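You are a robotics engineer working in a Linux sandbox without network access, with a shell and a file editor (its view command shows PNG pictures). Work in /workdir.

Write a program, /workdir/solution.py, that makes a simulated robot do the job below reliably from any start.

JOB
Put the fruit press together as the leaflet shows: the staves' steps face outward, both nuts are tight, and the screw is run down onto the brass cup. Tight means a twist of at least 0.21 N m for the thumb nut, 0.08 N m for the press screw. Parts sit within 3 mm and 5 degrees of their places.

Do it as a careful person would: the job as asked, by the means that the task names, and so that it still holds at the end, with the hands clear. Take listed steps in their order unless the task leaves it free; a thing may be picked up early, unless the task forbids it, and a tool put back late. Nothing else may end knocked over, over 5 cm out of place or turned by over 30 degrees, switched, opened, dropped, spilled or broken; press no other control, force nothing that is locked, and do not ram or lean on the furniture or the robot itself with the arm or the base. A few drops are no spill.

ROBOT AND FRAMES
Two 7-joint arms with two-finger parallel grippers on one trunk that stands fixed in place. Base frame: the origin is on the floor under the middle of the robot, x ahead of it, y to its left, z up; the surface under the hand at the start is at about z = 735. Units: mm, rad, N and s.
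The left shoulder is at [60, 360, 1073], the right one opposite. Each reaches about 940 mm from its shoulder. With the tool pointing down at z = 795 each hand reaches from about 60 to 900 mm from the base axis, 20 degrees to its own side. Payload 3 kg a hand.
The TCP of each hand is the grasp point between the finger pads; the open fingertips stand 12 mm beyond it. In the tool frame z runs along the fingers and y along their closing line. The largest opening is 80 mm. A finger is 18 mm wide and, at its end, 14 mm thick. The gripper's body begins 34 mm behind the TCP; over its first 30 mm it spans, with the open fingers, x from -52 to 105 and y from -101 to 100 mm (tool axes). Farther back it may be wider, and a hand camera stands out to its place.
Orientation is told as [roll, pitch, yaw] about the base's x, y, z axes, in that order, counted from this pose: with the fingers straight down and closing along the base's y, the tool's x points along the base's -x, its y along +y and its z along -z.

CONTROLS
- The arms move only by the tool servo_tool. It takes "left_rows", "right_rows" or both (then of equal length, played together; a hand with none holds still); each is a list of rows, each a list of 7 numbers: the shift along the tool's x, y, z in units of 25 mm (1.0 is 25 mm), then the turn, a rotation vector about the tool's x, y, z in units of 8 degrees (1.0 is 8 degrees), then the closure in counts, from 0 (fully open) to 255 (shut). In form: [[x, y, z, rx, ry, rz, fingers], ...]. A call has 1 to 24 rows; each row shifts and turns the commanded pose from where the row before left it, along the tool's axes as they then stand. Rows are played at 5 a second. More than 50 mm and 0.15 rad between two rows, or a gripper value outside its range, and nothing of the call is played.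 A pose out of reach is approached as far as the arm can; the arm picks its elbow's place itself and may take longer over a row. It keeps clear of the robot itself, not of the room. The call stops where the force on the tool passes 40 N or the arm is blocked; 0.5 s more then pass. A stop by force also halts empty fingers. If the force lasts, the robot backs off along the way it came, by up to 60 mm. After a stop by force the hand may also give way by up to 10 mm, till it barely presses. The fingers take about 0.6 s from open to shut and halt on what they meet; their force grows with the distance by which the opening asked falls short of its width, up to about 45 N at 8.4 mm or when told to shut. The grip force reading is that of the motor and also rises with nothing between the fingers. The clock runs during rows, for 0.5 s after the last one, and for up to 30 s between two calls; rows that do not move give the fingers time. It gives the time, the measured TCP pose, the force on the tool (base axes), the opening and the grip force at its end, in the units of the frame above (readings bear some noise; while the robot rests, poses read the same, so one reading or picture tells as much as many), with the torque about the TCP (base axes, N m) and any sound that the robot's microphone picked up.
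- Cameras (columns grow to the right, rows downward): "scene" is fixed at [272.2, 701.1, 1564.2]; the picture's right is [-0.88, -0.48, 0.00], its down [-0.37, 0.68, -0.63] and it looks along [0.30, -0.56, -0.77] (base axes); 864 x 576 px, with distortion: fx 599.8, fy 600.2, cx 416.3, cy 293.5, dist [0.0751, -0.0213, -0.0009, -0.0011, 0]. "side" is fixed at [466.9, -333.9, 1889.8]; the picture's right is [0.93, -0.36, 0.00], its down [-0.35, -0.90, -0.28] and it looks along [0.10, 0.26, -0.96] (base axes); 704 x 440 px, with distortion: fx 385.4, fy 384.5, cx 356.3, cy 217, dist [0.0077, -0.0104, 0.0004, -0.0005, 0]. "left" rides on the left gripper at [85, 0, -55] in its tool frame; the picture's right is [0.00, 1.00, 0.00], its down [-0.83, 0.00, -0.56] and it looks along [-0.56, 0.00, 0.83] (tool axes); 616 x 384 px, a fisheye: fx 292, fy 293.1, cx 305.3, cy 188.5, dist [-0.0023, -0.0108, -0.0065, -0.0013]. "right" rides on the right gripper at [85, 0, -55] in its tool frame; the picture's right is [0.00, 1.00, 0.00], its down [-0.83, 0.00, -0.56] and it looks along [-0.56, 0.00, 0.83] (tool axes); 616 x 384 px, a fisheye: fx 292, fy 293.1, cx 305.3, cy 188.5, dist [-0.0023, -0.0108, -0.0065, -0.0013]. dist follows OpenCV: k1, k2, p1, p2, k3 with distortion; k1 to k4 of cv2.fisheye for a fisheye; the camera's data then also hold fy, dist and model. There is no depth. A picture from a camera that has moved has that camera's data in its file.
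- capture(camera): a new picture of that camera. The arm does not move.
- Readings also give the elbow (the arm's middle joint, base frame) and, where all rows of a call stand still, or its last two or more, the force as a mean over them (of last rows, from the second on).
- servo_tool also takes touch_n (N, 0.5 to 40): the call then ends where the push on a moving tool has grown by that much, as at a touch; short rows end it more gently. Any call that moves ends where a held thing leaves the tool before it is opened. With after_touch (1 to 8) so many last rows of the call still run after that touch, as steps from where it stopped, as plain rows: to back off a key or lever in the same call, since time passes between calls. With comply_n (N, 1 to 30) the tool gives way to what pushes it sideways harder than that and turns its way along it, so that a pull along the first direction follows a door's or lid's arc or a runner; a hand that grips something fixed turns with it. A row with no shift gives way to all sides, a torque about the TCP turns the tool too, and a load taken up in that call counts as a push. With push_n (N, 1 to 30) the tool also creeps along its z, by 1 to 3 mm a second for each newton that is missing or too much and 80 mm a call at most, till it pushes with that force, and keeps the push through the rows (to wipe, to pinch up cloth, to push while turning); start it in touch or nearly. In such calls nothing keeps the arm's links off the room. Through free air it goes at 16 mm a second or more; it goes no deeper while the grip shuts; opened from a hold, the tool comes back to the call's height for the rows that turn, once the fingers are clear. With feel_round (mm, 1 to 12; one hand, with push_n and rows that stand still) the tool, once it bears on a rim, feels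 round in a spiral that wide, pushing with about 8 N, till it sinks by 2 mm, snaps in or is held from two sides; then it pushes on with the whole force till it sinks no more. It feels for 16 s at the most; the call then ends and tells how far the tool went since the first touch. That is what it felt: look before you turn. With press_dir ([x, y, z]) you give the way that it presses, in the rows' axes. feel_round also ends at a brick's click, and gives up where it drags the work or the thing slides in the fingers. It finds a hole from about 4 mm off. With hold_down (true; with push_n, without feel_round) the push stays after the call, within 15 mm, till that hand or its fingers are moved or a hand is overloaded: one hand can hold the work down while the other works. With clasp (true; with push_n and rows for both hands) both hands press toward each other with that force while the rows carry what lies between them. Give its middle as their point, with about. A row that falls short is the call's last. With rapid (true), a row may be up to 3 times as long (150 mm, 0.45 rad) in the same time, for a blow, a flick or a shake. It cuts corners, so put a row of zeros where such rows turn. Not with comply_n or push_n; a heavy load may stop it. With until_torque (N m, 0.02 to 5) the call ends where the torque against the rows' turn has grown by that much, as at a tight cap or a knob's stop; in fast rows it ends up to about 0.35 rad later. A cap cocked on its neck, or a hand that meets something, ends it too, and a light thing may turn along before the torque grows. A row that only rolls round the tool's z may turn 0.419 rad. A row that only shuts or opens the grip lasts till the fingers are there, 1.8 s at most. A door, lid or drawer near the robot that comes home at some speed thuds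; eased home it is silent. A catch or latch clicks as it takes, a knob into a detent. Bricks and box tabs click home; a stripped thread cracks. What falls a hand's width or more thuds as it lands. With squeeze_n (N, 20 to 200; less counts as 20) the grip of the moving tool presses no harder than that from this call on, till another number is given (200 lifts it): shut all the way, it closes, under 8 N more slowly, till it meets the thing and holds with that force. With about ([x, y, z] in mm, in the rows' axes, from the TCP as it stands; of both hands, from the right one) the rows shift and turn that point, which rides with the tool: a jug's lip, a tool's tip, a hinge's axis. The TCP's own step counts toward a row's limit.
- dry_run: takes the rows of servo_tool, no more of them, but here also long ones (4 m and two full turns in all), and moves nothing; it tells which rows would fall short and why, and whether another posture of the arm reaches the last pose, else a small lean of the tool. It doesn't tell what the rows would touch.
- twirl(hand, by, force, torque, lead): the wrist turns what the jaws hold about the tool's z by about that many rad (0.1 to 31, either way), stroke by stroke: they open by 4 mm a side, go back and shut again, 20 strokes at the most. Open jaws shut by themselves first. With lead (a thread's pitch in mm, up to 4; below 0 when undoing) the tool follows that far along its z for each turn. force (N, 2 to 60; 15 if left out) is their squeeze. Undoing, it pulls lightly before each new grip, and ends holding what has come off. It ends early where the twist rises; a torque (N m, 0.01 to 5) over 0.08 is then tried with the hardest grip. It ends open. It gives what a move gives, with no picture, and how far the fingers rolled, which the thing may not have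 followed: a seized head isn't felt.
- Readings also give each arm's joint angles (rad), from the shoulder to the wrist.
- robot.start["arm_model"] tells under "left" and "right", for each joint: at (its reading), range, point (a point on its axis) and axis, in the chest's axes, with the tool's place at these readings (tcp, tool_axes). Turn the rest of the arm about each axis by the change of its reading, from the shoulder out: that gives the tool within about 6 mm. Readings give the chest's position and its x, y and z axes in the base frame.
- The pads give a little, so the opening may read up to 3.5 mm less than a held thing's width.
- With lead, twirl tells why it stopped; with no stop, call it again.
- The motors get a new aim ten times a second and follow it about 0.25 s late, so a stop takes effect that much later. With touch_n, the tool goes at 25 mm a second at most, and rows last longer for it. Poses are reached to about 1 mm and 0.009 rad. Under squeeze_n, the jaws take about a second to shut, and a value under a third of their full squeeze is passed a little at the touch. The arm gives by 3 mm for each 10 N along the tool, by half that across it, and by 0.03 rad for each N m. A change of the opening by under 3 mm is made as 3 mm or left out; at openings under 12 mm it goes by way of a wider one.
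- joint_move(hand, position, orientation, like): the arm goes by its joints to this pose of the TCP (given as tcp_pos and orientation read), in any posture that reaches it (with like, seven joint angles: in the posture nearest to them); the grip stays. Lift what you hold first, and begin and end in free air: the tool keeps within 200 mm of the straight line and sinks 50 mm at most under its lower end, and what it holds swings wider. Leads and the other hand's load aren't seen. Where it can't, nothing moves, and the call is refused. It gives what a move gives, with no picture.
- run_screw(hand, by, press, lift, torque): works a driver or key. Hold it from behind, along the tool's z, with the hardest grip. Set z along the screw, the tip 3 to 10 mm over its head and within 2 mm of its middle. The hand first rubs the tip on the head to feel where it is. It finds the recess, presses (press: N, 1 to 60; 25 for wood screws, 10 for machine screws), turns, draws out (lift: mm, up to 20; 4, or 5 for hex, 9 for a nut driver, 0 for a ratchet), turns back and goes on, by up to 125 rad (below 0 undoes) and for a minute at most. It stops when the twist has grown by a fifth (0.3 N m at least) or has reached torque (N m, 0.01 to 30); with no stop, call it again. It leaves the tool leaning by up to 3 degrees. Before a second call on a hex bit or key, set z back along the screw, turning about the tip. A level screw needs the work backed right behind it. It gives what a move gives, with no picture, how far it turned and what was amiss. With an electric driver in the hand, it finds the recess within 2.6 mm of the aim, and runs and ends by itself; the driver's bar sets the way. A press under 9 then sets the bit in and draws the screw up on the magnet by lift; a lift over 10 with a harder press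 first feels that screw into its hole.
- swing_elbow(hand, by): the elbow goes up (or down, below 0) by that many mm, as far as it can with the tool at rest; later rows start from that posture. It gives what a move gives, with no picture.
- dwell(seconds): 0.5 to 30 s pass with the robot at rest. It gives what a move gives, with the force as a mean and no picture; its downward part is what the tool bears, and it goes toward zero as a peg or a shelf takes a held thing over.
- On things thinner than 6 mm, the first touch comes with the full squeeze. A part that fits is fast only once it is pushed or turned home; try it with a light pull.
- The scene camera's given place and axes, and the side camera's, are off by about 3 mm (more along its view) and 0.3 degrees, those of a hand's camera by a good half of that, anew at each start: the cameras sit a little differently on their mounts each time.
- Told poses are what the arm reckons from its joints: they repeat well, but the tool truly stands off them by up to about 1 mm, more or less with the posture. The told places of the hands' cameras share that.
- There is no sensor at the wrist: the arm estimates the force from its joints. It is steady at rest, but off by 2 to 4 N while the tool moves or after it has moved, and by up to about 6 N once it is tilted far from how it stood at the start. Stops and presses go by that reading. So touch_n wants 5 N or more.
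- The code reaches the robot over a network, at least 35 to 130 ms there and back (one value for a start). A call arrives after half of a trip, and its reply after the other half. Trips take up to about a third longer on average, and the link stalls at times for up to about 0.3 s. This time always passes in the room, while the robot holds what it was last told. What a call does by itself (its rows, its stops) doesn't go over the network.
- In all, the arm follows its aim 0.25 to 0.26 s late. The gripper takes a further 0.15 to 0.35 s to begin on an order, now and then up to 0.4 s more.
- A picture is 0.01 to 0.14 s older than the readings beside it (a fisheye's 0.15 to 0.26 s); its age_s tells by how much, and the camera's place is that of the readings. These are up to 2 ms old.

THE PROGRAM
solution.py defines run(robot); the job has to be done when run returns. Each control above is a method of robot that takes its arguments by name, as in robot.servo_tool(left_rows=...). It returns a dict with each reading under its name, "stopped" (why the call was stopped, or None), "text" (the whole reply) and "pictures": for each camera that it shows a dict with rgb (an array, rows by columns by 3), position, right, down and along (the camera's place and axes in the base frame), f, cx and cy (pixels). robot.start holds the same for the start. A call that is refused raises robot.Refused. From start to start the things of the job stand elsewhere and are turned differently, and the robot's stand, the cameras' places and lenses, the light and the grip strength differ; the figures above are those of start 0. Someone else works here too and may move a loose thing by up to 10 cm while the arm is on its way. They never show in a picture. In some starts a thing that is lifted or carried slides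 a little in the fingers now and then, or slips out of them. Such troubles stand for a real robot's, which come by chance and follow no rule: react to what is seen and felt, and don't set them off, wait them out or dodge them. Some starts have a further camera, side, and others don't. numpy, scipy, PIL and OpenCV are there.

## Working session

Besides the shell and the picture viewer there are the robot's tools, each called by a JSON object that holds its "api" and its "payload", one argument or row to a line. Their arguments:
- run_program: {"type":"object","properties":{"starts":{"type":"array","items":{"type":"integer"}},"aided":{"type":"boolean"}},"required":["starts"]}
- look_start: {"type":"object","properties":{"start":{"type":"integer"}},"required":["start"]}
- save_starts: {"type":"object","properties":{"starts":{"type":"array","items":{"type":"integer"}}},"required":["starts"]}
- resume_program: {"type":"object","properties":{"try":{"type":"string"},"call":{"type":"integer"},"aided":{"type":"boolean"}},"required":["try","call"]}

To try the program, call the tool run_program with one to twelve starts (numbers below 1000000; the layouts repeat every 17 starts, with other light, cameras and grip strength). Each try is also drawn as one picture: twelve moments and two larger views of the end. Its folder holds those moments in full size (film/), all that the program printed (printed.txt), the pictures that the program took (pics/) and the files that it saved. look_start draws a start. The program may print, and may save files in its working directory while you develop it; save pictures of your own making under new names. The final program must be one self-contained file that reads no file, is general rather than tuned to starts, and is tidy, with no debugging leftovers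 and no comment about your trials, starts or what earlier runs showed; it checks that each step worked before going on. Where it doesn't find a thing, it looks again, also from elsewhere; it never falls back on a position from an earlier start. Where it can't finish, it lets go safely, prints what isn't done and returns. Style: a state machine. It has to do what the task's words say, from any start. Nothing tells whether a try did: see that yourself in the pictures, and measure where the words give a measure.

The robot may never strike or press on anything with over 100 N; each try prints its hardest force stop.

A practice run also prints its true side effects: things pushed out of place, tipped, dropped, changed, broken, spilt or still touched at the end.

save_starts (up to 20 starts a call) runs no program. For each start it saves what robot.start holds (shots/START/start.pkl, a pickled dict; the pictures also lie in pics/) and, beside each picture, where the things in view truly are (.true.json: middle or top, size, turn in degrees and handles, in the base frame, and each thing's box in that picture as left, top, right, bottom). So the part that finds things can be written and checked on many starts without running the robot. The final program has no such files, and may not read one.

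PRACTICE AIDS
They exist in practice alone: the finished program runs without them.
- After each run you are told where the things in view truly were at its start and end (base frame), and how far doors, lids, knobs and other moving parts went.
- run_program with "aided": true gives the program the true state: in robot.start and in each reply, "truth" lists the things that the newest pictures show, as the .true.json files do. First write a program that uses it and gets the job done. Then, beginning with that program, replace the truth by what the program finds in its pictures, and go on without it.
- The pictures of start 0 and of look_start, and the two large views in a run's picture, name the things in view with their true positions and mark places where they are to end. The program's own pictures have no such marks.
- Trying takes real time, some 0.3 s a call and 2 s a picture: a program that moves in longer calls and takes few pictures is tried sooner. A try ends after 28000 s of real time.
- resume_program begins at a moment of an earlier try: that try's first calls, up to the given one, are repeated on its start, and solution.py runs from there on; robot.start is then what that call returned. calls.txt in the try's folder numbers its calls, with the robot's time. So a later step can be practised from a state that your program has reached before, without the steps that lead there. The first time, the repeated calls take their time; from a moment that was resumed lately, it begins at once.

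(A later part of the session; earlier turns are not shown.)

{"api": "run_program", "payload": {
  "starts": [19,34,20]
}}

```text
start 19: the program ran to its end; ended at 1212 s after 425 calls; force stops 1, the hardest at 40 N; side effects: none; picture: runs/019_start19/film.png
truly, at the start (base frame, mm): press base middle [664.0, -75.0, 837.0], turned -10.0 degrees; stave middle [502.0, 175.0, 793.0], turned -89.0 degrees; stave middle [503.0, 123.0, 793.0], turned -89.0 degrees; stave middle [544.0, 176.0, 793.0], turned -89.0 degrees; stave middle [545.0, 124.0, 793.0], turned -89.0 degrees; stave middle [586.0, 176.0, 793.0], turned -89.0 degrees; stave middle [587.0, 124.0, 793.0], turned -89.0 degrees; stave middle [628.0, 177.0, 793.0], turned -89.0 degrees; stave middle [629.0, 125.0, 793.0], turned -89.0 degrees; stave middle [670.0, 177.0, 793.0], turned -89.0 degrees; stave middle [671.0, 125.0, 793.0], turned -89.0 degrees; wide hoop middle [525.0, 331.0, 743.0], turned -39.0 degrees; narrow hoop middle [807.0, 207.0, 743.0], turned -64.0 degrees; pressing plate middle [461.0, -318.0, 771.0], turned -85.0 degrees; thrust cup middle [465.0, -179.0, 743.0], turned 159.0 degrees; press beam middle [698.0, -426.0, 748.0], turned -80.0 degrees
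truly, at the end (base frame, mm): press base middle [674.0, -67.0, 837.0], turned 83.0 degrees; stave middle [615.0, -94.0, 830.0], turned -61.0 degrees; stave middle [623.0, -28.0, 830.0], turned -133.0 degrees; stave middle [608.0, -59.0, 830.0], turned -97.0 degrees; stave middle [688.0, -16.0, 830.0], turned 155.0 degrees; stave middle [720.0, -73.0, 830.0], turned 82.0 degrees; stave middle [705.0, -104.0, 830.0], turned 47.0 degrees; stave middle [654.0, -11.0, 830.0], turned -169.0 degrees; stave middle [641.0, -117.0, 830.0], turned -25.0 degrees; stave middle [714.0, -39.0, 830.0], turned 119.0 degrees; stave middle [675.0, -121.0, 830.0], turned 11.0 degrees; wide hoop middle [664.0, -65.0, 806.0], turned 162.0 degrees; narrow hoop middle [664.0, -65.0, 870.0], turned -11.0 degrees; pressing plate middle [662.0, -68.0, 834.0], turned -16.0 degrees; thrust cup middle [663.0, -68.0, 866.0], turned -64.0 degrees; press beam middle [664.0, -67.0, 920.0], turned -97.0 degrees
INSERT: the wide hoop did not go in
INSERT: the wide hoop did not go in
INSERT: the wide hoop did not go in
INSERT: the wide hoop did not go in
INSERT: the wide hoop did not go in
INSERT: the wide hoop did not go in
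The nut is tight: 0.39 N m
The nut is tight: 0.36 N m
The screw is tight: 1.32 N m
RELEASE: the screw is not where it was
Not done: screw
time 1212.5 cpu 88

start 34: the program ran to its end; ended at 1086 s after 395 calls; force stops 1, the hardest at 40 N; side effects: none; picture: runs/019_start34/film.png
truly, at the start (base frame, mm): press base middle [581.0, -112.0, 837.0], turned 177.0 degrees; stave middle [487.0, 129.0, 793.0], turned -93.0 degrees; stave middle [485.0, 78.0, 793.0], turned -93.0 degrees; stave middle [529.0, 127.0, 793.0], turned -93.0 degrees; stave middle [527.0, 76.0, 793.0], turned -93.0 degrees; stave middle [571.0, 125.0, 793.0], turned -93.0 degrees; stave middle [568.0, 74.0, 793.0], turned -93.0 degrees; stave middle [613.0, 123.0, 793.0], turned -93.0 degrees; stave middle [610.0, 72.0, 793.0], turned -93.0 degrees; stave middle [655.0, 121.0, 793.0], turned -93.0 degrees; stave middle [652.0, 69.0, 793.0], turned -93.0 degrees; wide hoop middle [578.0, 395.0, 743.0], turned 106.0 degrees; narrow hoop middle [853.0, 285.0, 743.0], turned 122.0 degrees; pressing plate middle [505.0, -325.0, 771.0], turned -95.0 degrees; thrust cup middle [610.0, -289.0, 743.0], turned -116.0 degrees; press beam middle [754.0, -402.0, 748.0], turned -72.0 degrees
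truly, at the end (base frame, mm): press base middle [578.0, -115.0, 837.0], turned -171.0 degrees; stave middle [530.0, -151.0, 830.0], turned -63.0 degrees; stave middle [619.0, -165.0, 830.0], turned 45.0 degrees; stave middle [571.0, -70.0, 830.0], turned -171.0 degrees; stave middle [588.0, -180.0, 830.0], turned 8.0 degrees; stave middle [540.0, -85.0, 830.0], turned -135.0 degrees; stave middle [525.0, -116.0, 830.0], turned -99.0 degrees; stave middle [606.0, -75.0, 830.0], turned 153.0 degrees; stave middle [635.0, -134.0, 830.0], turned 81.0 degrees; stave middle [630.0, -100.0, 830.0], turned 117.0 degrees; stave middle [554.0, -175.0, 830.0], turned -27.0 degrees; wide hoop middle [580.0, -125.0, 806.0], turned -84.0 degrees; narrow hoop middle [581.0, -126.0, 870.0], turned 99.0 degrees; pressing plate middle [580.0, -125.0, 834.0], turned -97.0 degrees; thrust cup middle [579.0, -126.0, 866.0], turned -150.0 degrees; press beam middle [580.0, -126.0, 920.0], turned -171.0 degrees
GRASP: the fingers did not get round the beam
REACH: the beam stands otherwise than planned
GRASP: the beam is not where it was
Found the beam again
The nut is tight: 0.41 N m
The nut is tight: 0.48 N m
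The screw is tight: 0.95 N m
RELEASE: the screw is not where it was
Not done: screw
time 1086.2 cpu 88

start 20: the program ran to its end; ended at 1086 s after 374 calls; force stops 0; side effects: none; picture: runs/019_start20/film.png
truly, at the start (base frame, mm): press base middle [717.0, -7.0, 837.0], turned -91.0 degrees; stave middle [547.0, 250.0, 793.0], turned -92.0 degrees; stave middle [546.0, 198.0, 793.0], turned -92.0 degrees; stave middle [589.0, 249.0, 793.0], turned -92.0 degrees; stave middle [588.0, 197.0, 793.0], turned -92.0 degrees; stave middle [631.0, 247.0, 793.0], turned -92.0 degrees; stave middle [630.0, 195.0, 793.0], turned -92.0 degrees; stave middle [673.0, 246.0, 793.0], turned -92.0 degrees; stave middle [672.0, 194.0, 793.0], turned -92.0 degrees; stave middle [715.0, 245.0, 793.0], turned -92.0 degrees; stave middle [714.0, 193.0, 793.0], turned -92.0 degrees; wide hoop middle [545.0, 419.0, 743.0], turned 89.0 degrees; narrow hoop middle [783.0, 434.0, 743.0], turned -59.0 degrees; pressing plate middle [508.0, -96.0, 771.0], turned 28.0 degrees; thrust cup middle [541.0, -228.0, 743.0], turned 119.0 degrees; press beam middle [682.0, -387.0, 748.0], turned -64.0 degrees
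truly, at the end (base frame, mm): press base middle [717.0, -10.0, 837.0], turned -76.0 degrees; stave middle [690.0, -50.0, 830.0], turned -40.0 degrees; stave middle [778.0, -29.0, 830.0], turned 68.0 degrees; stave middle [697.0, 40.0, 830.0], turned -148.0 degrees; stave middle [756.0, -55.0, 830.0], turned 31.0 degrees; stave middle [763.0, 36.0, 830.0], turned 140.0 degrees; stave middle [730.0, 48.0, 830.0], turned 176.0 degrees; stave middle [781.0, 6.0, 830.0], turned 104.0 degrees; stave middle [722.0, -63.0, 830.0], turned -4.0 degrees; stave middle [674.0, 14.0, 830.0], turned -112.0 degrees; stave middle [672.0, -21.0, 830.0], turned -76.0 degrees; wide hoop middle [727.0, -6.0, 806.0], turned 12.0 degrees; narrow hoop middle [726.0, -8.0, 870.0], turned 14.0 degrees; pressing plate middle [726.0, -5.0, 834.0], turned 81.0 degrees; thrust cup middle [726.0, -5.0, 866.0], turned 151.0 degrees; press beam middle [727.0, -7.0, 920.0], turned -76.0 degrees
ALIGN: the nut is not seen in the fingers
The nut is tight: 0.40 N m
The nut is tight: 0.39 N m
The screw is tight: 1.41 N m
RELEASE: the screw is not where it was
Not done: screw
time 1086.2 cpu 83
```

```bash
cd /workdir; awk '/===== screw/{f=1} f' runs/019_start19/log.txt | cut -c1-190 | sed 's/push_n=4 until_torque=0.25/P/' | awk 'NR<40 || /P /||/!!!/||/@/' | head -90
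```

```text
===== screw right grip [0.0 0.0 111.0 0.0 0.0 0.0] 0 seat [0 0 -11 0 0 0]
REACH after #326 cpu 86
  #327 t1044 r 11  [572.2 -386.8 891.2 88.6 -0.0 -0.2] F[1.7 0.6 -1.6] Tz -0.04 w 39.8 right joints allow a turn about the tool's z of: [3.665, -2.793] 
    @328 screw m0.57 [1.6 0.7 0.0 0.0 0.0 -0.3] -> [572.8 -385.5 735.0 88.7]
GRASP after #328 cpu 87
  #329 t1047 r 12 touch_n=8 [573.6 -385.8 845.4 89.1 0.1 0.3] F[0.3 -0.3 0.1] Tz 0.03 w 39.8 right joints allow a turn about the tool's z of: [4.363, -2.793] 
    @330 screw m0.48 [1.2 0.3 0.0 0.0 0.0 0.2] -> [572.6 -384.2 735.0 88.8]
  #331 t1048 r 1  [573.6 -385.7 845.5 89.1 0.1 0.3] F[0.6 -0.3 0.3] Tz 0.03 w 23.2 right joints allow a turn about the tool's z of: [4.363, -2.793] 
CARRY after #331 cpu 87
  #332 t1050 r 4  [573.5 -385.8 869.9 89.1 0.1 0.3] F[-0.2 -0.8 -3.3] Tz 0.01 w 23.2 right joints allow a turn about the tool's z of: [4.363, -2.793] 
  #333 t1054 r 19  [665.9 -65.2 1067.6 -10.5 0.1 0.1] F[0.1 0.6 -3.1] Tz -0.06 w 23.2 right joints allow a turn about the tool's z of: [1.396, -4.712] 
ALIGN after #333 cpu 87
    @334 screw(held) m0.54 [-0.6 0.1 -1.4 0.7 -0.2 0.4] -> [-0.6 0.1 -1.4 0.7 -0.2 0.4]
    @334 beam m0.70 [-0.2 -0.3 0.1 -0.0 -0.0 -0.3] -> [665.1 -65.3 907.4 -10.7]
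INSERT after #334 cpu 87
  #335 t1056 r 7 touch_n=10 [664.6 -65.6 1047.2 -10.1 0.9 0.0] F[-0.3 -1.1 -0.9] Tz 0.02 w 23.2 right joints allow a turn about the tool's z of: [1.396, -4.712] 
  #336 t1060 r 18 touch_n=6 [665.4 -65.4 1006.2 -10.1 0.8 0.0] F[2.8 0.2 -2.3] Tz -0.09 w 23.2 right joints allow a turn about the tool's z of: [1.396, -4.712]|stopped in row 17 (right hand)
DRIVE after #336 cpu 87
  #337 t1063 r 12 push_n=4 [664.4 -66.7 1007.1 130.6 -0.9 -0.5] F[0.4 0.2 0.0] Tz -1.51 w 29.0 right joints allow a turn about the tool's z of: [4.014, -2.269]|stopped in row 12 (right hand)
  #338 t1064 r 2  [664.5 -66.0 1007.1 128.3 -1.0 -0.5] F[0.2 1.3 -0.6] Tz -1.37 w 27.1 right joints allow a turn about the tool's z of: [4.014, -2.269] 
  #339 t1065 r 2  [664.5 -66.2 1007.1 125.9 -0.9 -0.6] F[-2.9 -2.2 0.2] Tz -1.28 w 25.5 right joints allow a turn about the tool's z of: [3.84, -2.269] 
  #340 t1066 r 2  [664.3 -66.7 1007.1 124.0 -0.7 -0.6] F[-3.9 -2.5 -0.1] Tz -1.06 w 24.4 right joints allow a turn about the tool's z of: [3.84, -2.269] 
  #341 t1067 r 2  [664.3 -67.2 1007.1 122.2 -0.5 -0.7] F[-1.9 -3.0 -2.1] Tz -0.56 w 23.5 right joints allow a turn about the tool's z of: [3.84, -2.443] 
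  #342 t1070 r 9 P [664.3 -67.2 1005.5 -7.8 0.5 -0.5] F[-0.8 -6.2 2.7] Tz -0.05 w 23.2 right joints allow a turn about the tool's z of: [1.571, -4.712] 
  #343 t1070 r 1 P [664.3 -67.2 1005.4 -15.4 0.5 -0.5] F[0.3 -6.9 1.6] Tz -0.08 w 23.2 right joints allow a turn about the tool's z of: [1.396, -4.887] 
  #344 t1072 r 1  [664.3 -67.2 1005.4 -15.4 0.5 -0.5] F[0.8 -1.5 -0.5] Tz -0.08 w 33.4 right joints allow a turn about the tool's z of: [1.396, -4.887] 
  #345 t1073 r 2  [664.4 -65.9 1028.1 -15.4 1.0 -0.0] F[-0.2 -1.6 -1.7] Tz -0.02 w 33.4 right joints allow a turn about the tool's z of: [1.396, -4.887] 
  #346 t1076 r 9  [664.9 -66.4 1027.7 164.9 -1.2 -0.1] F[-0.4 1.3 -0.7] Tz -0.04 w 33.4 right joints allow a turn about the tool's z of: [4.538, -1.745] 
  #347 t1078 r 7 touch_n=8 [664.5 -66.7 1006.0 164.0 1.0 1.1] F[0.5 -1.8 1.9] Tz 0.12 w 33.4 right joints allow a turn about the tool's z of: [4.538, -1.745] 
  #348 t1079 r 1  [664.5 -67.1 1006.1 164.0 1.0 1.1] F[-0.1 -3.3 1.8] Tz 0.1 w 23.2 right joints allow a turn about the tool's z of: [4.538, -1.745] 
  #349 t1082 r 12 P [664.4 -67.1 1004.0 -6.6 -1.0 -0.5] F[-4.7 -4.1 2.5] Tz 0.09 w 23.2 right joints allow a turn about the tool's z of: [1.571, -4.712] 
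  #350 t1083 r 1 P [664.4 -67.1 1003.9 -15.1 -1.0 -0.7] F[-5.6 -5.8 3.6] Tz 0.01 w 23.2 right joints allow a turn about the tool's z of: [1.396, -4.887] 
  #351 t1084 r 1  [664.4 -67.1 1003.9 -15.1 -1.0 -0.8] F[0.0 -1.4 0.9] Tz 0.04 w 33.1 right joints allow a turn about the tool's z of: [1.396, -4.887] 
  #352 t1085 r 2  [664.8 -66.7 1027.1 -15.1 -0.9 -0.8] F[-0.9 -0.8 -1.7] Tz -0.01 w 33.1 right joints allow a turn about the tool's z of: [1.396, -4.712] 
  #353 t1088 r 9  [665.3 -66.5 1027.1 165.1 1.2 1.1] F[0.3 -2.0 -0.8] Tz 0.1 w 33.1 right joints allow a turn about the tool's z of: [4.538, -1.571] 
  #354 t1090 r 7 touch_n=8 [665.8 -67.5 1003.2 164.7 2.1 1.0] F[-0.9 -0.1 0.5] Tz 0.02 w 33.1 right joints allow a turn about the tool's z of: [4.538, -1.571] 
  #355 t1091 r 1  [665.3 -67.3 1003.1 164.7 2.2 0.9] F[-1.1 -1.7 -0.7] Tz 0.01 w 23.5 right joints allow a turn about the tool's z of: [4.538, -1.571] 
  #356 t1094 r 12 P [663.6 -66.9 1001.6 -7.5 -1.7 -0.1] F[-4.8 -3.3 2.4] Tz 0.01 w 23.2 right joints allow a turn about the tool's z of: [1.571, -4.538] 
  #357 t1094 r 1 P [663.7 -66.8 1001.5 -15.9 -1.7 -0.3] F[-5.6 -2.5 5.7] Tz -0.03 w 23.2 right joints allow a turn about the tool's z of: [1.396, -4.712] 
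  #363 t1106 r 12 P [663.6 -66.8 999.7 -8.2 -2.2 -0.1] F[-5.9 -1.1 3.3] Tz 0.1 w 23.2 right joints allow a turn about the tool's z of: [1.571, -4.538] 
  #364 t1106 r 1 P [663.7 -66.7 999.6 -16.2 -2.2 -0.4] F[-5.7 -1.4 4.6] Tz -0.01 w 23.2 right joints allow a turn about the tool's z of: [1.396, -4.712] 
  #370 t1119 r 12 P [664.2 -66.8 997.6 -8.4 -2.5 -0.1] F[-4.9 -4.1 3.4] Tz 0.03 w 23.5 right joints allow a turn about the tool's z of: [1.571, -4.538] 
  #371 t1120 r 1 P [664.2 -66.8 997.6 -16.2 -2.5 -0.4] F[-5.5 -2.8 5.6] Tz -0.06 w 23.5 right joints allow a turn about the tool's z of: [1.396, -4.712] 
  #377 t1131 r 12 P [663.7 -66.7 995.6 -8.8 -2.8 0.6] F[-7.2 -4.2 3.6] Tz 0.06 w 23.5 right joints allow a turn about the tool's z of: [1.571, -4.538] 
  #378 t1132 r 1 P [663.7 -66.6 995.5 -16.9 -2.8 -0.3] F[-7.7 -3.3 2.1] Tz 0.06 w 23.5 right joints allow a turn about the tool's z of: [1.396, -4.712] 
  #384 t1144 r 12 P [664.5 -66.8 993.6 -8.7 -3.4 0.4] F[-5.5 -4.7 3.1] Tz 0.02 w 23.5 right joints allow a turn about the tool's z of: [1.571, -4.538] 
  #385 t1145 r 1 P [664.5 -66.8 993.5 -16.9 -3.4 -0.3] F[-2.7 -2.7 2.2] Tz -0.01 w 23.5 right joints allow a turn about the tool's z of: [1.396, -4.712] 
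  #391 t1155 r 12 P [664.1 -66.6 991.6 -8.5 -3.6 0.4] F[-5.0 -3.0 1.6] Tz -0.07 w 23.7 right joints allow a turn about the tool's z of: [1.571, -4.538] 
  #392 t1156 r 1 P [664.1 -66.5 991.5 -16.7 -3.6 -0.4] F[-5.5 -3.9 3.3] Tz -0.01 w 23.7 right joints allow a turn about the tool's z of: [1.396, -4.712] 
  #398 t1167 r 12 P [664.1 -66.7 989.7 -8.7 -3.9 -0.0] F[-5.9 -3.6 2.3] Tz -0.05 w 23.7 right joints allow a turn about the tool's z of: [1.571, -4.538] 
  #399 t1168 r 1 P [664.2 -66.7 989.6 -16.4 -3.9 -0.3] F[-4.4 -1.4 3.1] Tz -0.09 w 23.7 right joints allow a turn about the tool's z of: [1.396, -4.712] 
  #405 t1180 r 12 P [664.5 -66.7 987.5 -8.5 -4.1 0.5] F[-4.5 -2.9 2.6] Tz 0.01 w 23.7 right joints allow a turn about the tool's z of: [1.571, -4.538] 
  #406 t1180 r 1 P [664.5 -66.7 987.4 -17.2 -4.2 -0.5] F[-5.3 0.2 3.9] Tz 0.16 w 23.7 right joints allow a turn about the tool's z of: [1.396, -4.712] 
  #412 t1192 r 24 P [664.4 -66.7 987.0 106.3 1.3 4.9] F[0.3 -2.2 -0.4] Tz -0.17 w 23.2 right joints allow a turn about the tool's z of: [3.491, -2.618]|stopped in ro
    @416 screw m0.20 [0.0 0.0 0.0 0.0 0.0 0.0] -> [666.1 -74.8 874.9 104.2]
  !!! the screw is not where it was
GIVE_UP after #424 cpu 88
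```

```bash
cd /workdir && awk '/===== wide hoop/{f=1} f' runs/019_start19/log.txt | cut -c1-330 | sed -n 16,24p
```

```text
    @169 base m0.78 [1.1 0.2 0.6 0.0 0.0 0.1] -> [667.4 -65.4 735.1 -9.9]
INSERT after #169 cpu 75
  #170 t373 l 6 touch_n=10 [681.4 16.5 900.5 80.1 -0.3 19.2] F[1.8 -1.0 -1.9] Tz 0.12 w 9.7 left joints allow a turn about the tool's z of: [5.934, 0.0] 
  #171 t375 l 24 touch_n=6 [681.0 17.8 894.9 79.6 -0.2 19.4] F[1.5 -1.4 -0.4] Tz 0.11 w 9.7 left hand out of reach, approached as far as the arm can: row 4 (row 4: joint 1, 7 at its end (1 is at the shoulder); short by 4.0 mm and 0.017 rad)|left joints allow a turn about the tool's z of: [5.934, 0.0] 
  #172 t377 l 9 touch_n=6 [680.9 17.9 873.2 79.6 -0.2 19.4] F[2.4 -1.6 -1.4] Tz -0.02 w 9.7 left joints allow a turn about the tool's z of: [5.934, 0.0] 
  #173 t390 l 2 push_n=8 feel_round=3 [681.0 19.7 862.7 79.6 -0.2 19.4] F[3.6 -2.4 -2.7] Tz -0.05 w 9.7 left hand out of reach, approached as far as the arm can: row 2 (row 2: joint 1, 7 at its end (1 is at the shoulder); short by 0.0 mm and 0.0 rad)|left joints allow a turn about the tool's z of: [5.934, 0.0] 
  !!! the wide hoop did not go in
RECOVER after #173 cpu 75
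CARRY after #173 cpu 75
```

```bash
cd /workdir && f(){ cut -c1-260 | sed -E "s/(left|right) joints allow a turn about the tool's z of: //; s/push_n=4 until_torque=0.25/P/"; }; for s in 34 20 19; do echo start $s; awk '/===== screw/{f=1} f' runs/019_start$s/log.txt | f | grep -A7 ^DRIVE | head -8; awk '/===== screw/{f=1} f' runs/019_start$s/log.txt | f | grep -B9 -A4 ^RELEASE; done
```

```text
start 34
DRIVE after #316 cpu 87
  #317 t941 r 12 push_n=4 [582.8 -125.3 1007.0 64.1 -0.4 0.2] F[0.0 0.6 -0.1] Tz -1.27 w 35.9 [2.793, -2.967]|stopped in row 7 (right hand): the force on the tool passed its limit at 40 N (the readings are from 
  #318 t942 r 2  [582.6 -125.4 1007.0 62.1 -0.4 0.2] F[-1.0 -0.3 -0.6] Tz -1.09 w 34.0 [2.618, -2.967] 
  #319 t943 r 2  [582.5 -125.4 1007.0 59.9 -0.4 0.2] F[-1.6 -0.1 -0.4] Tz -0.96 w 31.6 [2.618, -3.665] 
  #320 t944 r 2  [582.4 -125.4 1007.0 57.4 -0.4 0.2] F[-1.7 0.9 0.2] Tz -0.93 w 29.4 [2.618, -3.142] 
  #321 t945 r 2  [582.4 -125.4 1007.0 55.1 -0.4 0.1] F[-2.2 0.9 1.1] Tz -0.83 w 27.8 [2.618, -3.142] 
  #322 t946 r 5 P [580.4 -126.1 1006.0 -16.2 -0.3 -0.4] F[-7.2 -3.3 1.8] Tz -0.01 w 23.5 [1.222, -4.363] 
  #323 t948 r 1  [580.4 -126.2 1006.1 -16.3 -0.3 -0.4] F[-0.4 -0.6 1.4] Tz -0.02 w 33.5 [1.222, -4.363] 
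  #375 t1049 r 1  [579.6 -125.5 987.1 147.6 -10.1 -9.0] F[-0.2 0.3 1.2] Tz 0.04 w 25.4 [4.538, -1.222] 
  #376 t1053 r 13 P [580.1 -125.4 981.5 -34.2 10.4 9.2] F[6.6 -3.2 3.1] Tz -0.04 w 24.8 [1.222, -4.363] 
  #377 t1054 r 1  [580.2 -125.4 981.5 -34.4 10.3 9.2] F[-0.4 -2.3 2.9] Tz 0.02 w 33.5 [1.222, -4.363] 
  #378 t1056 r 2  [577.6 -124.5 1004.2 -33.9 10.3 9.2] F[-2.1 -0.4 -0.5] Tz -0.06 w 33.5 [1.222, -4.363] 
  #379 t1058 r 9  [578.1 -124.2 1004.2 146.6 -10.2 -9.3] F[-3.1 -0.9 -0.4] Tz -0.12 w 33.8 [4.363, -1.222] 
  #380 t1060 r 6 touch_n=8 [579.8 -124.6 984.7 145.2 -11.5 -10.2] F[1.2 0.3 0.0] Tz 0.08 w 33.5 [4.538, -1.222] 
  #381 t1061 r 1  [580.0 -125.3 984.8 145.3 -11.9 -10.1] F[2.0 -0.9 0.1] Tz -0.03 w 25.4 [4.538, -1.222] 
  #382 t1066 r 24 P [580.1 -125.3 983.4 86.9 1.7 -15.5] F[0.4 -1.4 2.4] Tz -0.02 w 23.5 [3.491, -2.269]|stopped in row 16 (right hand): the torque grew by the amount asked 
  #383 t1068 r 2  [580.2 -125.3 983.4 84.5 1.8 -15.5] F[-0.4 -0.6 1.8] Tz 0.04 w 23.5 [3.316, -2.269] 
RELEASE after #383 cpu 87
  #384 t1069 r 1  [580.3 -125.4 983.4 83.9 2.5 -15.5] F[0.3 -1.1 1.8] Tz 0.05 w 39.4 [3.316, -2.269] 
  #385 t1070 r 5  [579.7 -125.0 1028.6 83.9 2.5 -15.5] F[0.4 0.1 0.8] Tz -0.12 w 39.4 [3.316, -2.269] 
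    @386 screw m0.15 [0.0 -0.0 0.0 0.0 0.0 0.0] -> [578.1 -97.2 875.6 84.7]
  !!! the screw is not where it was
start 20
DRIVE after #334 cpu 82
  #335 t1022 r 5 push_n=4 [726.9 -7.8 1006.9 155.6 0.5 -0.5] F[-3.8 -0.1 3.3] Tz -2.48 w 32.5 [4.538, -1.396] 
  #336 t1022 r 2  [726.9 -7.7 1006.8 154.4 0.5 -0.4] F[-3.1 -1.7 2.8] Tz -1.77 w 31.7 [4.538, -1.571] 
  #337 t1024 r 2  [726.7 -7.0 1006.7 152.3 0.4 -0.4] F[-3.3 -1.1 2.9] Tz -1.56 w 29.7 [4.538, -1.571] 
  #338 t1024 r 2  [726.6 -6.8 1006.6 150.0 0.2 -0.3] F[-2.2 2.0 2.9] Tz -1.54 w 27.9 [4.538, -1.571] 
  #339 t1026 r 2  [726.7 -7.1 1006.5 147.7 0.4 -0.3] F[-0.1 1.4 2.2] Tz -1.32 w 26.2 [4.363, -1.571] 
  #340 t1028 r 11 P [726.4 -6.5 1004.6 -15.2 0.2 0.4] F[-3.1 0.1 3.2] Tz -0.11 w 23.3 [1.571, -4.538] 
  #341 t1029 r 1 P [726.5 -6.5 1004.5 -23.9 0.1 0.5] F[-3.7 -1.7 2.8] Tz -0.13 w 23.3 [1.396, -4.712] 
  #354 t1054 r 12 P [725.1 -5.9 1001.3 -14.5 -0.3 0.8] F[-9.8 -1.2 3.1] Tz -0.11 w 23.2 [1.571, -4.538] 
  #355 t1054 r 1 P [725.2 -5.7 1001.2 -22.0 -0.5 0.8] F[-12.0 -1.4 4.4] Tz -0.21 w 23.2 [1.396, -4.712] 
  #356 t1056 r 1  [725.1 -5.7 1001.1 -22.2 -0.4 0.8] F[-1.3 1.6 -0.1] Tz -0.16 w 33.1 [1.396, -4.712] 
  #357 t1057 r 2  [727.6 -7.2 1022.9 -21.7 -1.1 0.5] F[-2.8 2.3 -0.3] Tz -0.09 w 33.1 [1.396, -4.712] 
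  #358 t1060 r 9  [727.2 -6.5 1022.5 158.7 1.1 -0.4] F[-1.6 2.3 -0.8] Tz -0.21 w 33.1 [4.538, -1.571] 
  #359 t1062 r 7 touch_n=8 [727.4 -6.5 1000.7 157.3 1.0 -0.4] F[-0.5 1.6 -0.7] Tz -0.16 w 33.1 [4.538, -1.571] 
  #360 t1063 r 1  [727.3 -6.5 1000.9 157.3 0.9 -0.4] F[-1.2 1.0 -0.7] Tz -0.17 w 23.2 [4.538, -1.571] 
  #361 t1066 r 12 P [726.3 -7.3 999.9 63.4 0.4 1.0] F[-0.9 0.4 0.0] Tz -0.07 w 23.1 [2.793, -3.142]|stopped in row 8 (right hand): the torque grew by the amount asked 
  #362 t1067 r 2  [726.2 -7.3 999.9 60.7 0.4 1.0] F[-0.5 0.4 0.7] Tz -0.06 w 23.1 [2.793, -3.316] 
RELEASE after #362 cpu 82
  #363 t1068 r 1  [726.3 -7.3 999.9 60.7 0.4 1.0] F[-0.4 0.5 0.6] Tz -0.06 w 39.0 [2.793, -3.316] 
  #364 t1070 r 5  [725.9 -7.1 1045.2 60.7 0.4 1.0] F[-1.7 0.0 -1.1] Tz -0.23 w 39.0 [2.793, -3.142] 
    @365 screw m0.25 [0.0 -0.0 0.0 0.0 0.0 -0.0] -> [725.9 -8.1 875.5 61.3]
  !!! the screw is not where it was
start 19
DRIVE after #336 cpu 87
  #337 t1063 r 12 push_n=4 [664.4 -66.7 1007.1 130.6 -0.9 -0.5] F[0.4 0.2 0.0] Tz -1.51 w 29.0 [4.014, -2.269]|stopped in row 12 (right hand): the force on the tool passed its limit at 40 N (the readings are fro
  #338 t1064 r 2  [664.5 -66.0 1007.1 128.3 -1.0 -0.5] F[0.2 1.3 -0.6] Tz -1.37 w 27.1 [4.014, -2.269] 
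  #339 t1065 r 2  [664.5 -66.2 1007.1 125.9 -0.9 -0.6] F[-2.9 -2.2 0.2] Tz -1.28 w 25.5 [3.84, -2.269] 
  #340 t1066 r 2  [664.3 -66.7 1007.1 124.0 -0.7 -0.6] F[-3.9 -2.5 -0.1] Tz -1.06 w 24.4 [3.84, -2.269] 
  #341 t1067 r 2  [664.3 -67.2 1007.1 122.2 -0.5 -0.7] F[-1.9 -3.0 -2.1] Tz -0.56 w 23.5 [3.84, -2.443] 
  #342 t1070 r 9 P [664.3 -67.2 1005.5 -7.8 0.5 -0.5] F[-0.8 -6.2 2.7] Tz -0.05 w 23.2 [1.571, -4.712] 
  #343 t1070 r 1 P [664.3 -67.2 1005.4 -15.4 0.5 -0.5] F[0.3 -6.9 1.6] Tz -0.08 w 23.2 [1.396, -4.887] 
  #405 t1180 r 12 P [664.5 -66.7 987.5 -8.5 -4.1 0.5] F[-4.5 -2.9 2.6] Tz 0.01 w 23.7 [1.571, -4.538] 
  #406 t1180 r 1 P [664.5 -66.7 987.4 -17.2 -4.2 -0.5] F[-5.3 0.2 3.9] Tz 0.16 w 23.7 [1.396, -4.712] 
  #407 t1182 r 1  [664.5 -66.7 987.3 -17.5 -3.6 -0.5] F[0.0 -0.8 0.6] Tz 0.12 w 33.6 [1.396, -4.712] 
  #408 t1183 r 2  [665.2 -67.2 1009.8 -16.6 -5.5 -0.5] F[0.9 -1.6 -0.7] Tz -0.06 w 33.6 [1.396, -4.712] 
  #409 t1186 r 9  [666.0 -66.5 1010.4 163.8 5.4 0.6] F[-1.8 -1.5 -2.4] Tz -0.1 w 33.6 [4.538, -1.571] 
  #410 t1188 r 7 touch_n=8 [664.6 -66.9 986.8 162.5 5.8 0.6] F[0.4 -0.6 0.1] Tz 0.0 w 33.6 [4.538, -1.571] 
  #411 t1189 r 1  [664.3 -66.6 987.0 162.4 5.5 1.1] F[-2.9 -0.7 1.2] Tz 0.04 w 23.9 [4.538, -1.571] 
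  #412 t1192 r 24 P [664.4 -66.7 987.0 106.3 1.3 4.9] F[0.3 -2.2 -0.4] Tz -0.17 w 23.2 [3.491, -2.618]|stopped in row 15 (right hand): the torque grew by the amount asked 
  #413 t1194 r 2  [664.5 -66.9 987.0 104.6 0.9 4.7] F[-0.9 -3.3 -0.5] Tz 0.35 w 23.2 [3.491, -2.618] 
RELEASE after #413 cpu 87
  #414 t1195 r 1  [664.6 -66.8 987.0 103.5 1.6 4.8] F[-0.1 -2.1 -0.2] Tz -0.02 w 39.1 [3.491, -2.618] 
  #415 t1196 r 5  [664.4 -66.7 1032.0 103.5 1.6 4.9] F[0.8 -0.8 -0.8] Tz -0.02 w 39.1 [3.491, -2.618] 
    @416 screw m0.20 [0.0 0.0 0.0 0.0 0.0 0.0] -> [666.1 -74.8 874.9 104.2]
  !!! the screw is not where it was
```

```bash
cd /workdir && f(){ cut -c1-260 | sed -E "s/(left|right) joints allow a turn about the tool's z of: \[[-0-9., ]*\]//"; }; awk '/===== beam/{f=1} /===== screw/{f=0} f' runs/019_start34/log.txt | f | grep -v '^[A-Z]* after' | cut -c1-170
```

```text
===== beam right grip [-27.1 0.0 19.4 0.0 0.0 -20.0] 0 seat [0 0 172 0 0 180]
  #216 t449 r 16  [763.1 -427.8 798.6 108.1 0.1 -20.2] F[-1.5 -0.9 -2.0] Tz -0.02 w 46.2  
    @217 beam m0.65 [2.4 -0.4 0.0 0.0 0.0 -0.0] -> [753.9 -399.9 735.0 108.0]
  #218 t452 r 11 touch_n=8 [762.0 -426.1 754.2 108.1 -0.1 -19.7] F[-1.2 0.7 0.3] Tz -0.09 w 46.2  
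    @219 beam m0.35 [6.8 -0.3 0.0 0.0 0.0 0.1] -> [752.1 -393.4 735.0 108.2]
  !!! the fingers did not get round the beam
  #220 t453 r 1  [762.1 -426.2 754.5 108.1 -0.1 -19.7] F[-1.3 0.8 -0.1] Tz -0.08 w 46.2  
  #221 t455 r 5  [762.3 -426.5 799.8 108.1 -0.1 -19.7] F[-1.2 -0.5 -1.0] Tz -0.13 w 46.2  
===== beam right grip [-51.0 0.0 18.4 0.0 0.0 -10.0] 0 seat [0 0 172 0 0 180]
  #222 t457 r 4  [767.7 -441.4 798.1 108.1 -0.1 -10.3] F[-2.6 -0.4 0.0] Tz -0.1 w 46.2  
    @223 beam m0.60 [-6.9 0.6 0.0 0.0 0.0 -0.2] -> [753.7 -400.1 735.0 107.9]
  !!! the beam stands otherwise than planned
  #224 t458 r 1  [767.8 -441.4 798.1 108.1 -0.1 -10.3] F[-2.5 -0.3 -0.1] Tz -0.1 w 46.2  
  #225 t459 r 5  [768.0 -441.4 843.0 108.1 -0.1 -10.3] F[-1.1 -0.6 -0.3] Tz -0.08 w 46.2  
===== beam right grip [-28.0 0.0 19.9 0.0 0.0 -30.0] 0 seat [0 0 172 0 0 180]
  #226 t462 r 5  [762.2 -427.1 800.3 107.9 0.1 -29.9] F[-0.7 -1.4 -1.8] Tz -0.02 w 46.2  
    @227 beam m0.60 [1.0 -0.2 0.0 0.0 0.0 0.1] -> [753.6 -399.1 735.0 108.1]
  #228 t465 r 12 touch_n=8 [762.5 -426.1 754.6 107.9 0.1 -29.9] F[0.4 -1.0 -0.8] Tz 0.05 w 46.2  
    @229 beam m0.19 [0.0 0.0 0.0 0.0 0.0 0.0] -> [753.6 -399.1 735.0 108.1]
  !!! the beam is not where it was
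  #230 t466 r 1  [762.5 -426.0 754.5 107.9 0.1 -29.9] F[0.5 -1.0 -0.9] Tz 0.06 w 46.2  
  #231 t467 r 5  [761.9 -426.2 799.4 107.9 0.1 -29.8] F[-0.1 -1.1 -0.2] Tz 0.01 w 46.2  
  #232 t472 r 21  [653.6 -393.8 1035.3 -3.3 0.2 9.9] F[-0.1 -0.1 0.0] Tz -0.03 w 79.9  
  #234 t475 r 10  [672.3 -429.4 1034.7 56.7 0.1 10.0] F[-2.3 2.2 2.3] Tz 0.09 w 79.9  
  #236 t479 r 17  [675.1 -359.7 1035.0 -62.8 -0.1 9.7] F[-0.2 -1.8 -0.9] Tz 0.0 w 79.9  
===== beam right grip [-50.0 0.0 17.0 0.0 0.0 0.0] 0 seat [0 0 172 0 0 180]
  #238 t485 r 24  [770.1 -449.6 796.9 107.7 0.2 -0.2] F[0.1 0.7 2.3] Tz 0.09 w 45.9  
  #239 t486 r 2  [770.0 -449.4 796.5 107.6 0.2 -0.2] F[0.4 0.9 2.4] Tz 0.04 w 45.9  
    @240 beam m0.58 [1.5 0.2 0.0 0.0 0.0 0.1] -> [754.0 -400.7 735.0 108.0]
  #241 t489 r 11 touch_n=8 [769.5 -447.7 752.3 108.1 -0.5 -0.0] F[0.3 -2.2 -0.2] Tz -0.02 w 45.9  
    @242 beam m0.39 [-0.9 0.2 0.0 0.0 0.0 0.1] -> [754.1 -401.6 735.0 108.1]
  #243 t491 r 1  [769.4 -447.7 752.5 108.1 -0.4 0.0] F[0.0 -2.7 -0.1] Tz 0.07 w 30.0  
  #244 t492 r 4  [769.3 -448.2 776.0 108.1 -0.3 0.1] F[-0.3 -1.3 -3.3] Tz -0.12 w 30.0  
  #245 t498 r 24  [531.8 -120.0 980.9 -3.4 0.1 0.3] F[0.6 -1.4 -4.3] Tz -0.04 w 30.0  
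  #246 t499 r 1  [531.4 -120.3 980.9 -3.4 0.1 0.3] F[0.8 -1.0 -4.2] Tz -0.09 w 30.0  
    @247 beam(held) m0.51 [1.2 -0.0 -0.6 -0.0 0.0 -0.0] -> [1.2 -0.0 -0.6 -0.0 0.0 -0.0]
    @247 base m0.83 [-0.3 -0.3 -0.1 0.0 0.0 0.1] -> [581.0 -122.2 734.9 176.7]
  #248 t501 r 7 touch_n=10 [531.9 -118.9 959.2 -3.4 0.1 -0.1] F[0.0 -2.0 -3.3] Tz 0.04 w 30.0  
  #249 t505 r 16 touch_n=6 [532.3 -119.9 924.2 -3.4 -0.2 -0.3] F[1.2 -1.4 -0.1] Tz 0.06 w 30.0 |stopped in row 16 (right hand): TOUCH 
  #250 t506 r 1  [532.4 -119.8 924.2 -3.4 -0.2 -0.3] F[0.2 -1.1 2.6] Tz 0.06 w 45.9  
  #251 t508 r 5  [532.0 -120.0 969.7 -3.4 -0.2 -0.3] F[-0.8 -0.1 0.0] Tz -0.01 w 45.9  
    @252 beam m0.72 [-0.4 0.2 1.2 0.3 -0.1 -0.0] -> [580.7 -122.6 908.1 -3.4]
===== nut right grip [0.0 0.0 14.0 0.0 0.0 0.0] 0 seat [98 0 198 -0 -0 -90]
  #253 t512 r 13  [488.8 -505.4 794.0 33.0 -0.1 0.1] F[0.7 0.3 -0.9] Tz -0.08 w 45.9  
    @254 nut m0.81 [0.4 -0.8 0.0 0.0 0.0 3.0] -> [489.0 -505.4 735.0 35.9]
  #255 t515 r 11 touch_n=8 [488.8 -504.9 748.8 36.0 -0.0 0.1] F[-1.0 -0.4 0.0] Tz 0.25 w 45.9  
    @256 nut m0.64 [0.3 0.5 0.0 0.0 0.0 -0.0] -> [488.9 -504.8 735.0 35.9]
  #257 t516 r 1  [488.8 -504.8 748.8 36.0 0.0 0.1] F[-0.9 -0.6 0.0] Tz 0.25 w 30.8  
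  #258 t518 r 4  [488.5 -504.9 773.5 36.0 0.0 0.1] F[0.0 0.1 -1.2] Tz -0.06 w 30.8  
  #259 t521 r 15  [484.9 -117.2 971.9 86.5 -0.1 -0.1] F[-1.0 -1.0 -1.4] Tz -0.02 w 30.8  
    @260 nut(held) m0.69 [-0.1 -0.1 -0.2 -0.2 -0.1 -0.1] -> [-0.1 -0.1 -0.2 -0.2 -0.1 -0.1]
    @260 base m0.68 [0.3 -0.3 -0.1 0.0 0.0 -0.1] -> [580.8 -121.9 734.8 176.6]
  #261 t523 r 5 touch_n=10 [482.0 -115.9 957.4 86.5 -0.1 -0.1] F[-0.2 0.5 1.7] Tz 0.14 w 30.8  
  #262 t525 r 7 touch_n=6 [482.9 -116.2 946.4 86.5 -0.1 -0.1] F[0.2 -0.5 0.9] Tz 0.18 w 30.8 |stopped in row 7 (right hand): TOUCH 
  #263 t591 r twirl by=31 lead=1.25 torque=0.3 [482.7 -116.1 943.3 -63.7 -0.5 -0.6] F[0.5 -0.6 1.0] Tz 0.01 w 47.8 fingers rolled: 18.326|strokes: 7 
  #264 t654 r twirl by=31 lead=1.25 torque=0.3 [482.7 -116.3 940.1 -63.6 -0.1 -0.1] F[0.4 -2.1 0.8] Tz 0.06 w 47.0 fingers rolled: 15.708|strokes: 6 
  #265 t700 r twirl by=31 lead=1.25 torque=0.3 [482.5 -116.5 938.4 86.1 -0.1 -0.2] F[-0.6 -0.3 0.8] Tz 0.04 w 47.0 fingers rolled: 4.573|strokes: 5|stopped: the twist at 
  #266 t701 r 2  [482.5 -116.5 938.4 83.8 -0.1 -0.2] F[-0.1 0.1 0.8] Tz 0.04 w 47.0  
  #267 t702 r 2  [482.6 -116.6 938.4 81.1 -0.1 -0.2] F[0.7 0.0 0.3] Tz 0.04 w 47.0  
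  #268 t703 r 2  [482.6 -116.6 938.4 78.7 -0.1 -0.2] F[-0.1 -0.7 0.1] Tz 0.07 w 47.0  
  #269 t704 r 2  [482.6 -116.6 938.5 76.4 -0.1 -0.2] F[0.1 -0.7 -0.2] Tz 0.0 w 47.0  
  #270 t706 r 1  [482.5 -116.5 938.5 76.4 -0.1 -0.2] F[0.3 -0.8 -0.2] Tz -0.04 w 30.8  
  #271 t707 r 2  [482.5 -116.5 938.5 74.5 0.0 -0.2] F[2.0 -0.4 0.2] Tz 0.31 w 30.8  
  #272 t708 r 2  [482.6 -116.4 938.4 72.0 -0.0 -0.2] F[-0.6 0.0 2.5] Tz 0.37 w 31.1  
  #273 t709 r 2  [482.6 -116.3 938.4 69.0 -0.0 -0.2] F[-0.2 -0.2 2.0] Tz 0.45 w 31.3  
  #274 t710 r 1  [482.6 -116.4 938.4 68.8 -0.0 -0.2] F[0.8 -0.3 1.3] Tz 0.14 w 46.2  
  #275 t712 r 5  [482.5 -116.6 983.2 68.8 -0.0 -0.2] F[-0.2 -1.3 0.8] Tz 0.03 w 46.2  
    @276 nut m0.31 [-0.5 -0.5 0.9 -0.2 -0.7 -1.6] -> [483.0 -116.8 924.7 67.5]
===== nut right grip [0.0 0.0 14.0 0.0 0.0 0.0] 0 seat [-98 0 198 -0 -0 -120]
  #277 t716 r 19  [662.0 -513.6 794.1 60.7 -0.1 0.0] F[0.1 0.2 1.6] Tz 0.04 w 46.2  
    @278 nut m0.71 [0.2 -0.5 0.0 0.0 0.0 6.7] -> [663.7 -513.6 735.0 67.4]
  #279 t720 r 12 touch_n=8 [664.2 -513.9 749.0 67.6 0.1 -0.1] F[0.1 0.2 0.6] Tz 0.06 w 46.2  
    @280 nut m0.62 [0.5 0.1 0.0 0.0 0.0 0.1] -> [663.8 -513.1 735.0 67.5]
  #281 t721 r 1  [664.1 -513.9 748.8 67.6 0.1 -0.1] F[0.2 0.3 0.5] Tz 0.06 w 30.8  
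  #282 t723 r 4  [664.3 -514.1 773.8 67.6 0.1 -0.1] F[1.1 -0.5 -0.4] Tz -0.04 w 30.8  
  #283 t728 r 21  [680.3 -127.3 969.0 56.5 0.1 0.1] F[-1.3 0.1 1.5] Tz 0.09 w 30.8  
    @284 nut(held) m0.71 [-0.7 -0.0 -0.2 0.1 0.2 -0.0] -> [-0.7 -0.0 -0.2 0.1 0.2 -0.0]
    @284 base m0.75 [0.2 0.5 -0.1 0.0 0.0 -0.1] -> [580.5 -122.4 734.8 176.5]
  #285 t729 r 5 touch_n=10 [678.0 -128.8 957.5 56.5 0.1 0.1] F[0.0 -0.2 0.7] Tz 0.07 w 30.8  
  #286 t731 r 7 touch_n=6 [678.2 -128.5 946.3 56.5 0.0 -0.4] F[0.9 -0.8 2.3] Tz 0.18 w 30.8 |stopped in row 7 (right hand): TOUCH 
  #287 t796 r twirl by=31 lead=1.25 torque=0.3 [678.3 -128.6 942.9 -103.6 0.1 -0.1] F[-0.2 1.2 0.5] Tz 0.08 w 47.5 fingers rolled: 18.5|strokes: 7 
  #288 t859 r twirl by=31 lead=1.25 torque=0.3 [678.3 -127.5 940.2 -84.2 -0.3 -0.0] F[-0.8 0.3 1.9] Tz 0.02 w 47.0 fingers rolled: 15.359|strokes: 6 
  #289 t903 r twirl by=31 lead=1.25 torque=0.3 [678.5 -128.1 938.5 84.2 -0.1 0.3] F[-0.8 0.3 0.2] Tz -0.04 w 46.2 fingers rolled: 4.102|strokes: 5|stopped: the twist at t
  #290 t904 r 2  [678.5 -128.1 938.5 81.9 -0.0 0.3] F[-0.5 0.6 0.1] Tz -0.06 w 46.2  
  #291 t905 r 2  [678.5 -128.3 938.3 79.1 -0.0 0.3] F[-0.8 0.4 -0.1] Tz 0.05 w 46.2  
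  #292 t906 r 2  [678.5 -128.4 938.3 76.8 0.0 0.3] F[-1.6 1.0 -0.3] Tz 0.04 w 46.2  
  #293 t907 r 2  [678.5 -128.4 938.3 74.5 -0.0 0.3] F[-0.8 1.5 -0.6] Tz 0.03 w 46.2  
  #294 t909 r 1  [678.5 -128.5 938.3 74.5 -0.0 0.3] F[1.6 2.6 -0.8] Tz -0.01 w 31.1  
  #295 t910 r 2  [678.5 -128.4 938.2 72.4 0.0 0.3] F[0.0 1.8 -0.9] Tz 0.19 w 31.1  
  #296 t911 r 2  [678.6 -128.4 938.2 69.6 0.0 0.3] F[-2.6 0.8 1.3] Tz 0.15 w 30.8  
  #297 t912 r 2  [678.5 -128.5 938.2 66.9 -0.0 0.3] F[-4.2 0.3 2.9] Tz 0.15 w 30.5  
  #298 t913 r 2  [678.5 -128.4 938.2 64.3 -0.1 0.3] F[-0.2 0.0 1.4] Tz 0.04 w 30.2  
  #299 t914 r 2  [678.5 -128.4 938.1 62.0 -0.0 0.3] F[1.1 0.0 0.2] Tz 0.0 w 30.0  
  #300 t915 r 2  [678.5 -128.5 938.1 59.8 0.0 0.4] F[2.3 -2.6 0.5] Tz 0.25 w 30.0  
  #301 t916 r 2  [678.5 -128.5 938.1 57.5 -0.0 0.4] F[1.9 -2.6 0.8] Tz 0.2 w 30.0  
  #302 t917 r 2  [678.5 -128.4 938.1 55.1 -0.1 0.4] F[-0.6 -2.7 0.7] Tz 0.58 w 30.0  
  #303 t918 r 2  [678.5 -128.4 938.1 52.7 0.0 0.4] F[0.6 -1.5 -0.2] Tz 0.52 w 30.0  
  #304 t919 r 1  [678.5 -128.4 938.1 52.0 -0.0 0.4] F[-0.7 -1.5 -0.5] Tz 0.09 w 45.9  
  #305 t921 r 5  [677.9 -128.2 983.8 52.0 -0.0 0.4] F[-0.6 -0.5 -0.7] Tz 0.03 w 45.9  
    @306 nut m0.61 [0.1 -0.1 0.6 -0.2 -0.3 2.9] -> [679.0 -128.0 924.4 55.6]
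```

```bash
cd /workdir/dev && python3 ev.py 019_start34 217 219::b 219 229 247 276; cp ../out/a.png ../out/b.png; cd ..; f(){ cut -c1-260 | sed -E "s/(left|right) joints allow a turn about the tool's z of: \[[-0-9., ]*\]//"; }; grep -B12 -A22 'not seen in the fingers' runs/019_start20/log.txt | f | cut -c1-170
```

```text
REACH after #232 cpu 79
  #233 t509 r 14  [605.4 -197.4 793.7 29.0 -0.2 0.0] F[-1.4 1.8 -0.5] Tz -0.14 w 45.9  
    @234 nut m0.33 [-0.3 -0.5 0.0 0.0 0.0 3.7] -> [605.1 -197.5 735.0 32.8]
GRASP after #234 cpu 79
  #235 t512 r 11 touch_n=8 [606.0 -197.6 748.6 32.9 0.3 0.2] F[-1.5 1.5 1.0] Tz -0.2 w 45.9  
    @236 nut m0.28 [-0.2 -0.2 0.0 0.0 0.0 3.7] -> [605.1 -197.8 735.0 36.5]
  #237 t514 r 1  [606.0 -197.5 748.6 32.9 0.3 0.2] F[-1.6 1.4 1.0] Tz -0.2 w 30.6  
CARRY after #237 cpu 79
  #238 t515 r 4  [605.4 -197.9 772.7 32.9 0.3 0.1] F[-0.7 2.1 -0.4] Tz -0.09 w 30.6  
  #239 t519 r 18  [725.1 -104.2 971.2 59.2 -0.2 -0.1] F[-0.7 1.3 -0.2] Tz -0.03 w 30.6  
ALIGN after #239 cpu 79
    @240 nut(held) m0.25 [0.0 0.0 0.0 0.0 0.0 0.0] -> [0.0 0.0 0.0 0.0 0.0 0.0]
  !!! the nut is not seen in the fingers
RECOVER after #240 cpu 79
CARRY after #240 cpu 79
  #241 t521 r 4  [725.1 -104.4 995.0 59.1 -0.2 -0.1] F[0.0 1.2 -0.3] Tz -0.03 w 30.6  
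  #242 t522 r 3  [725.6 -104.2 971.0 59.2 0.0 0.2] F[-2.1 0.9 0.7] Tz -0.1 w 30.6  
ALIGN after #242 cpu 79
    @243 nut(held) m0.30 [0.1 -0.6 -0.2 0.4 -0.3 -0.3] -> [0.1 -0.6 -0.2 0.4 -0.3 -0.3]
    @243 base m0.71 [-0.0 -0.3 -0.1 0.0 0.0 0.0] -> [726.6 -6.6 734.9 -90.7]
INSERT after #243 cpu 79
  #244 t524 r 5 touch_n=10 [724.9 -104.6 956.9 59.2 0.5 0.1] F[-0.4 1.6 0.5] Tz 0.0 w 30.6  
  #245 t526 r 7 touch_n=6 [725.0 -104.6 946.2 59.1 0.3 0.2] F[-0.5 1.9 -0.2] Tz 0.04 w 30.6 |stopped in row 7 (right hand): TOUCH 
TIGHTEN after #245 cpu 79
  #246 t594 r twirl by=31 lead=1.25 torque=0.3 [724.6 -104.7 943.8 -101.6 0.2 0.5] F[-1.2 1.9 -0.5] Tz -0.02 w 48.0 fingers rolled: 18.5|strokes: 7 
  #247 t661 r twirl by=31 lead=1.25 torque=0.3 [724.7 -104.8 941.1 -91.8 0.5 -0.1] F[-1.9 1.0 0.1] Tz -0.12 w 47.0 fingers rolled: 15.533|strokes: 6 
  #248 t710 r twirl by=31 lead=1.25 torque=0.3 [724.7 -104.6 940.8 58.4 -0.2 -0.3] F[-1.8 0.4 -0.6] Tz 0.0 w 46.9 fingers rolled: 4.555|strokes: 5|stopped: the twist at t
  #249 t711 r 2  [724.6 -104.6 940.8 56.2 -0.2 -0.3] F[-1.7 1.2 -0.9] Tz 0.02 w 46.9  
  #250 t712 r 2  [724.7 -104.7 940.8 53.7 -0.2 -0.3] F[-0.6 1.2 -1.4] Tz -0.12 w 46.9  
  #251 t713 r 2  [724.8 -105.1 940.7 51.0 -0.2 -0.3] F[-1.0 0.4 -1.4] Tz -0.14 w 46.9  
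  #252 t714 r 2  [724.8 -105.2 940.7 48.4 -0.2 -0.3] F[-0.9 1.0 -0.8] Tz -0.08 w 46.9  
  #253 t716 r 1  [724.5 -105.0 940.7 48.5 -0.1 -0.3] F[-0.1 1.6 -0.6] Tz -0.04 w 30.6  
  #254 t717 r 2  [724.5 -105.0 940.7 47.1 -0.1 -0.3] F[0.8 1.0 -0.8] Tz 0.14 w 30.6  
  #255 t718 r 2  [724.5 -105.0 940.7 44.4 0.0 -0.2] F[-2.2 0.9 0.2] Tz 0.29 w 30.7  
  #256 t719 r 2  [724.6 -104.9 940.6 41.9 -0.0 -0.2] F[-1.0 -0.4 0.0] Tz 0.29 w 30.8  
```

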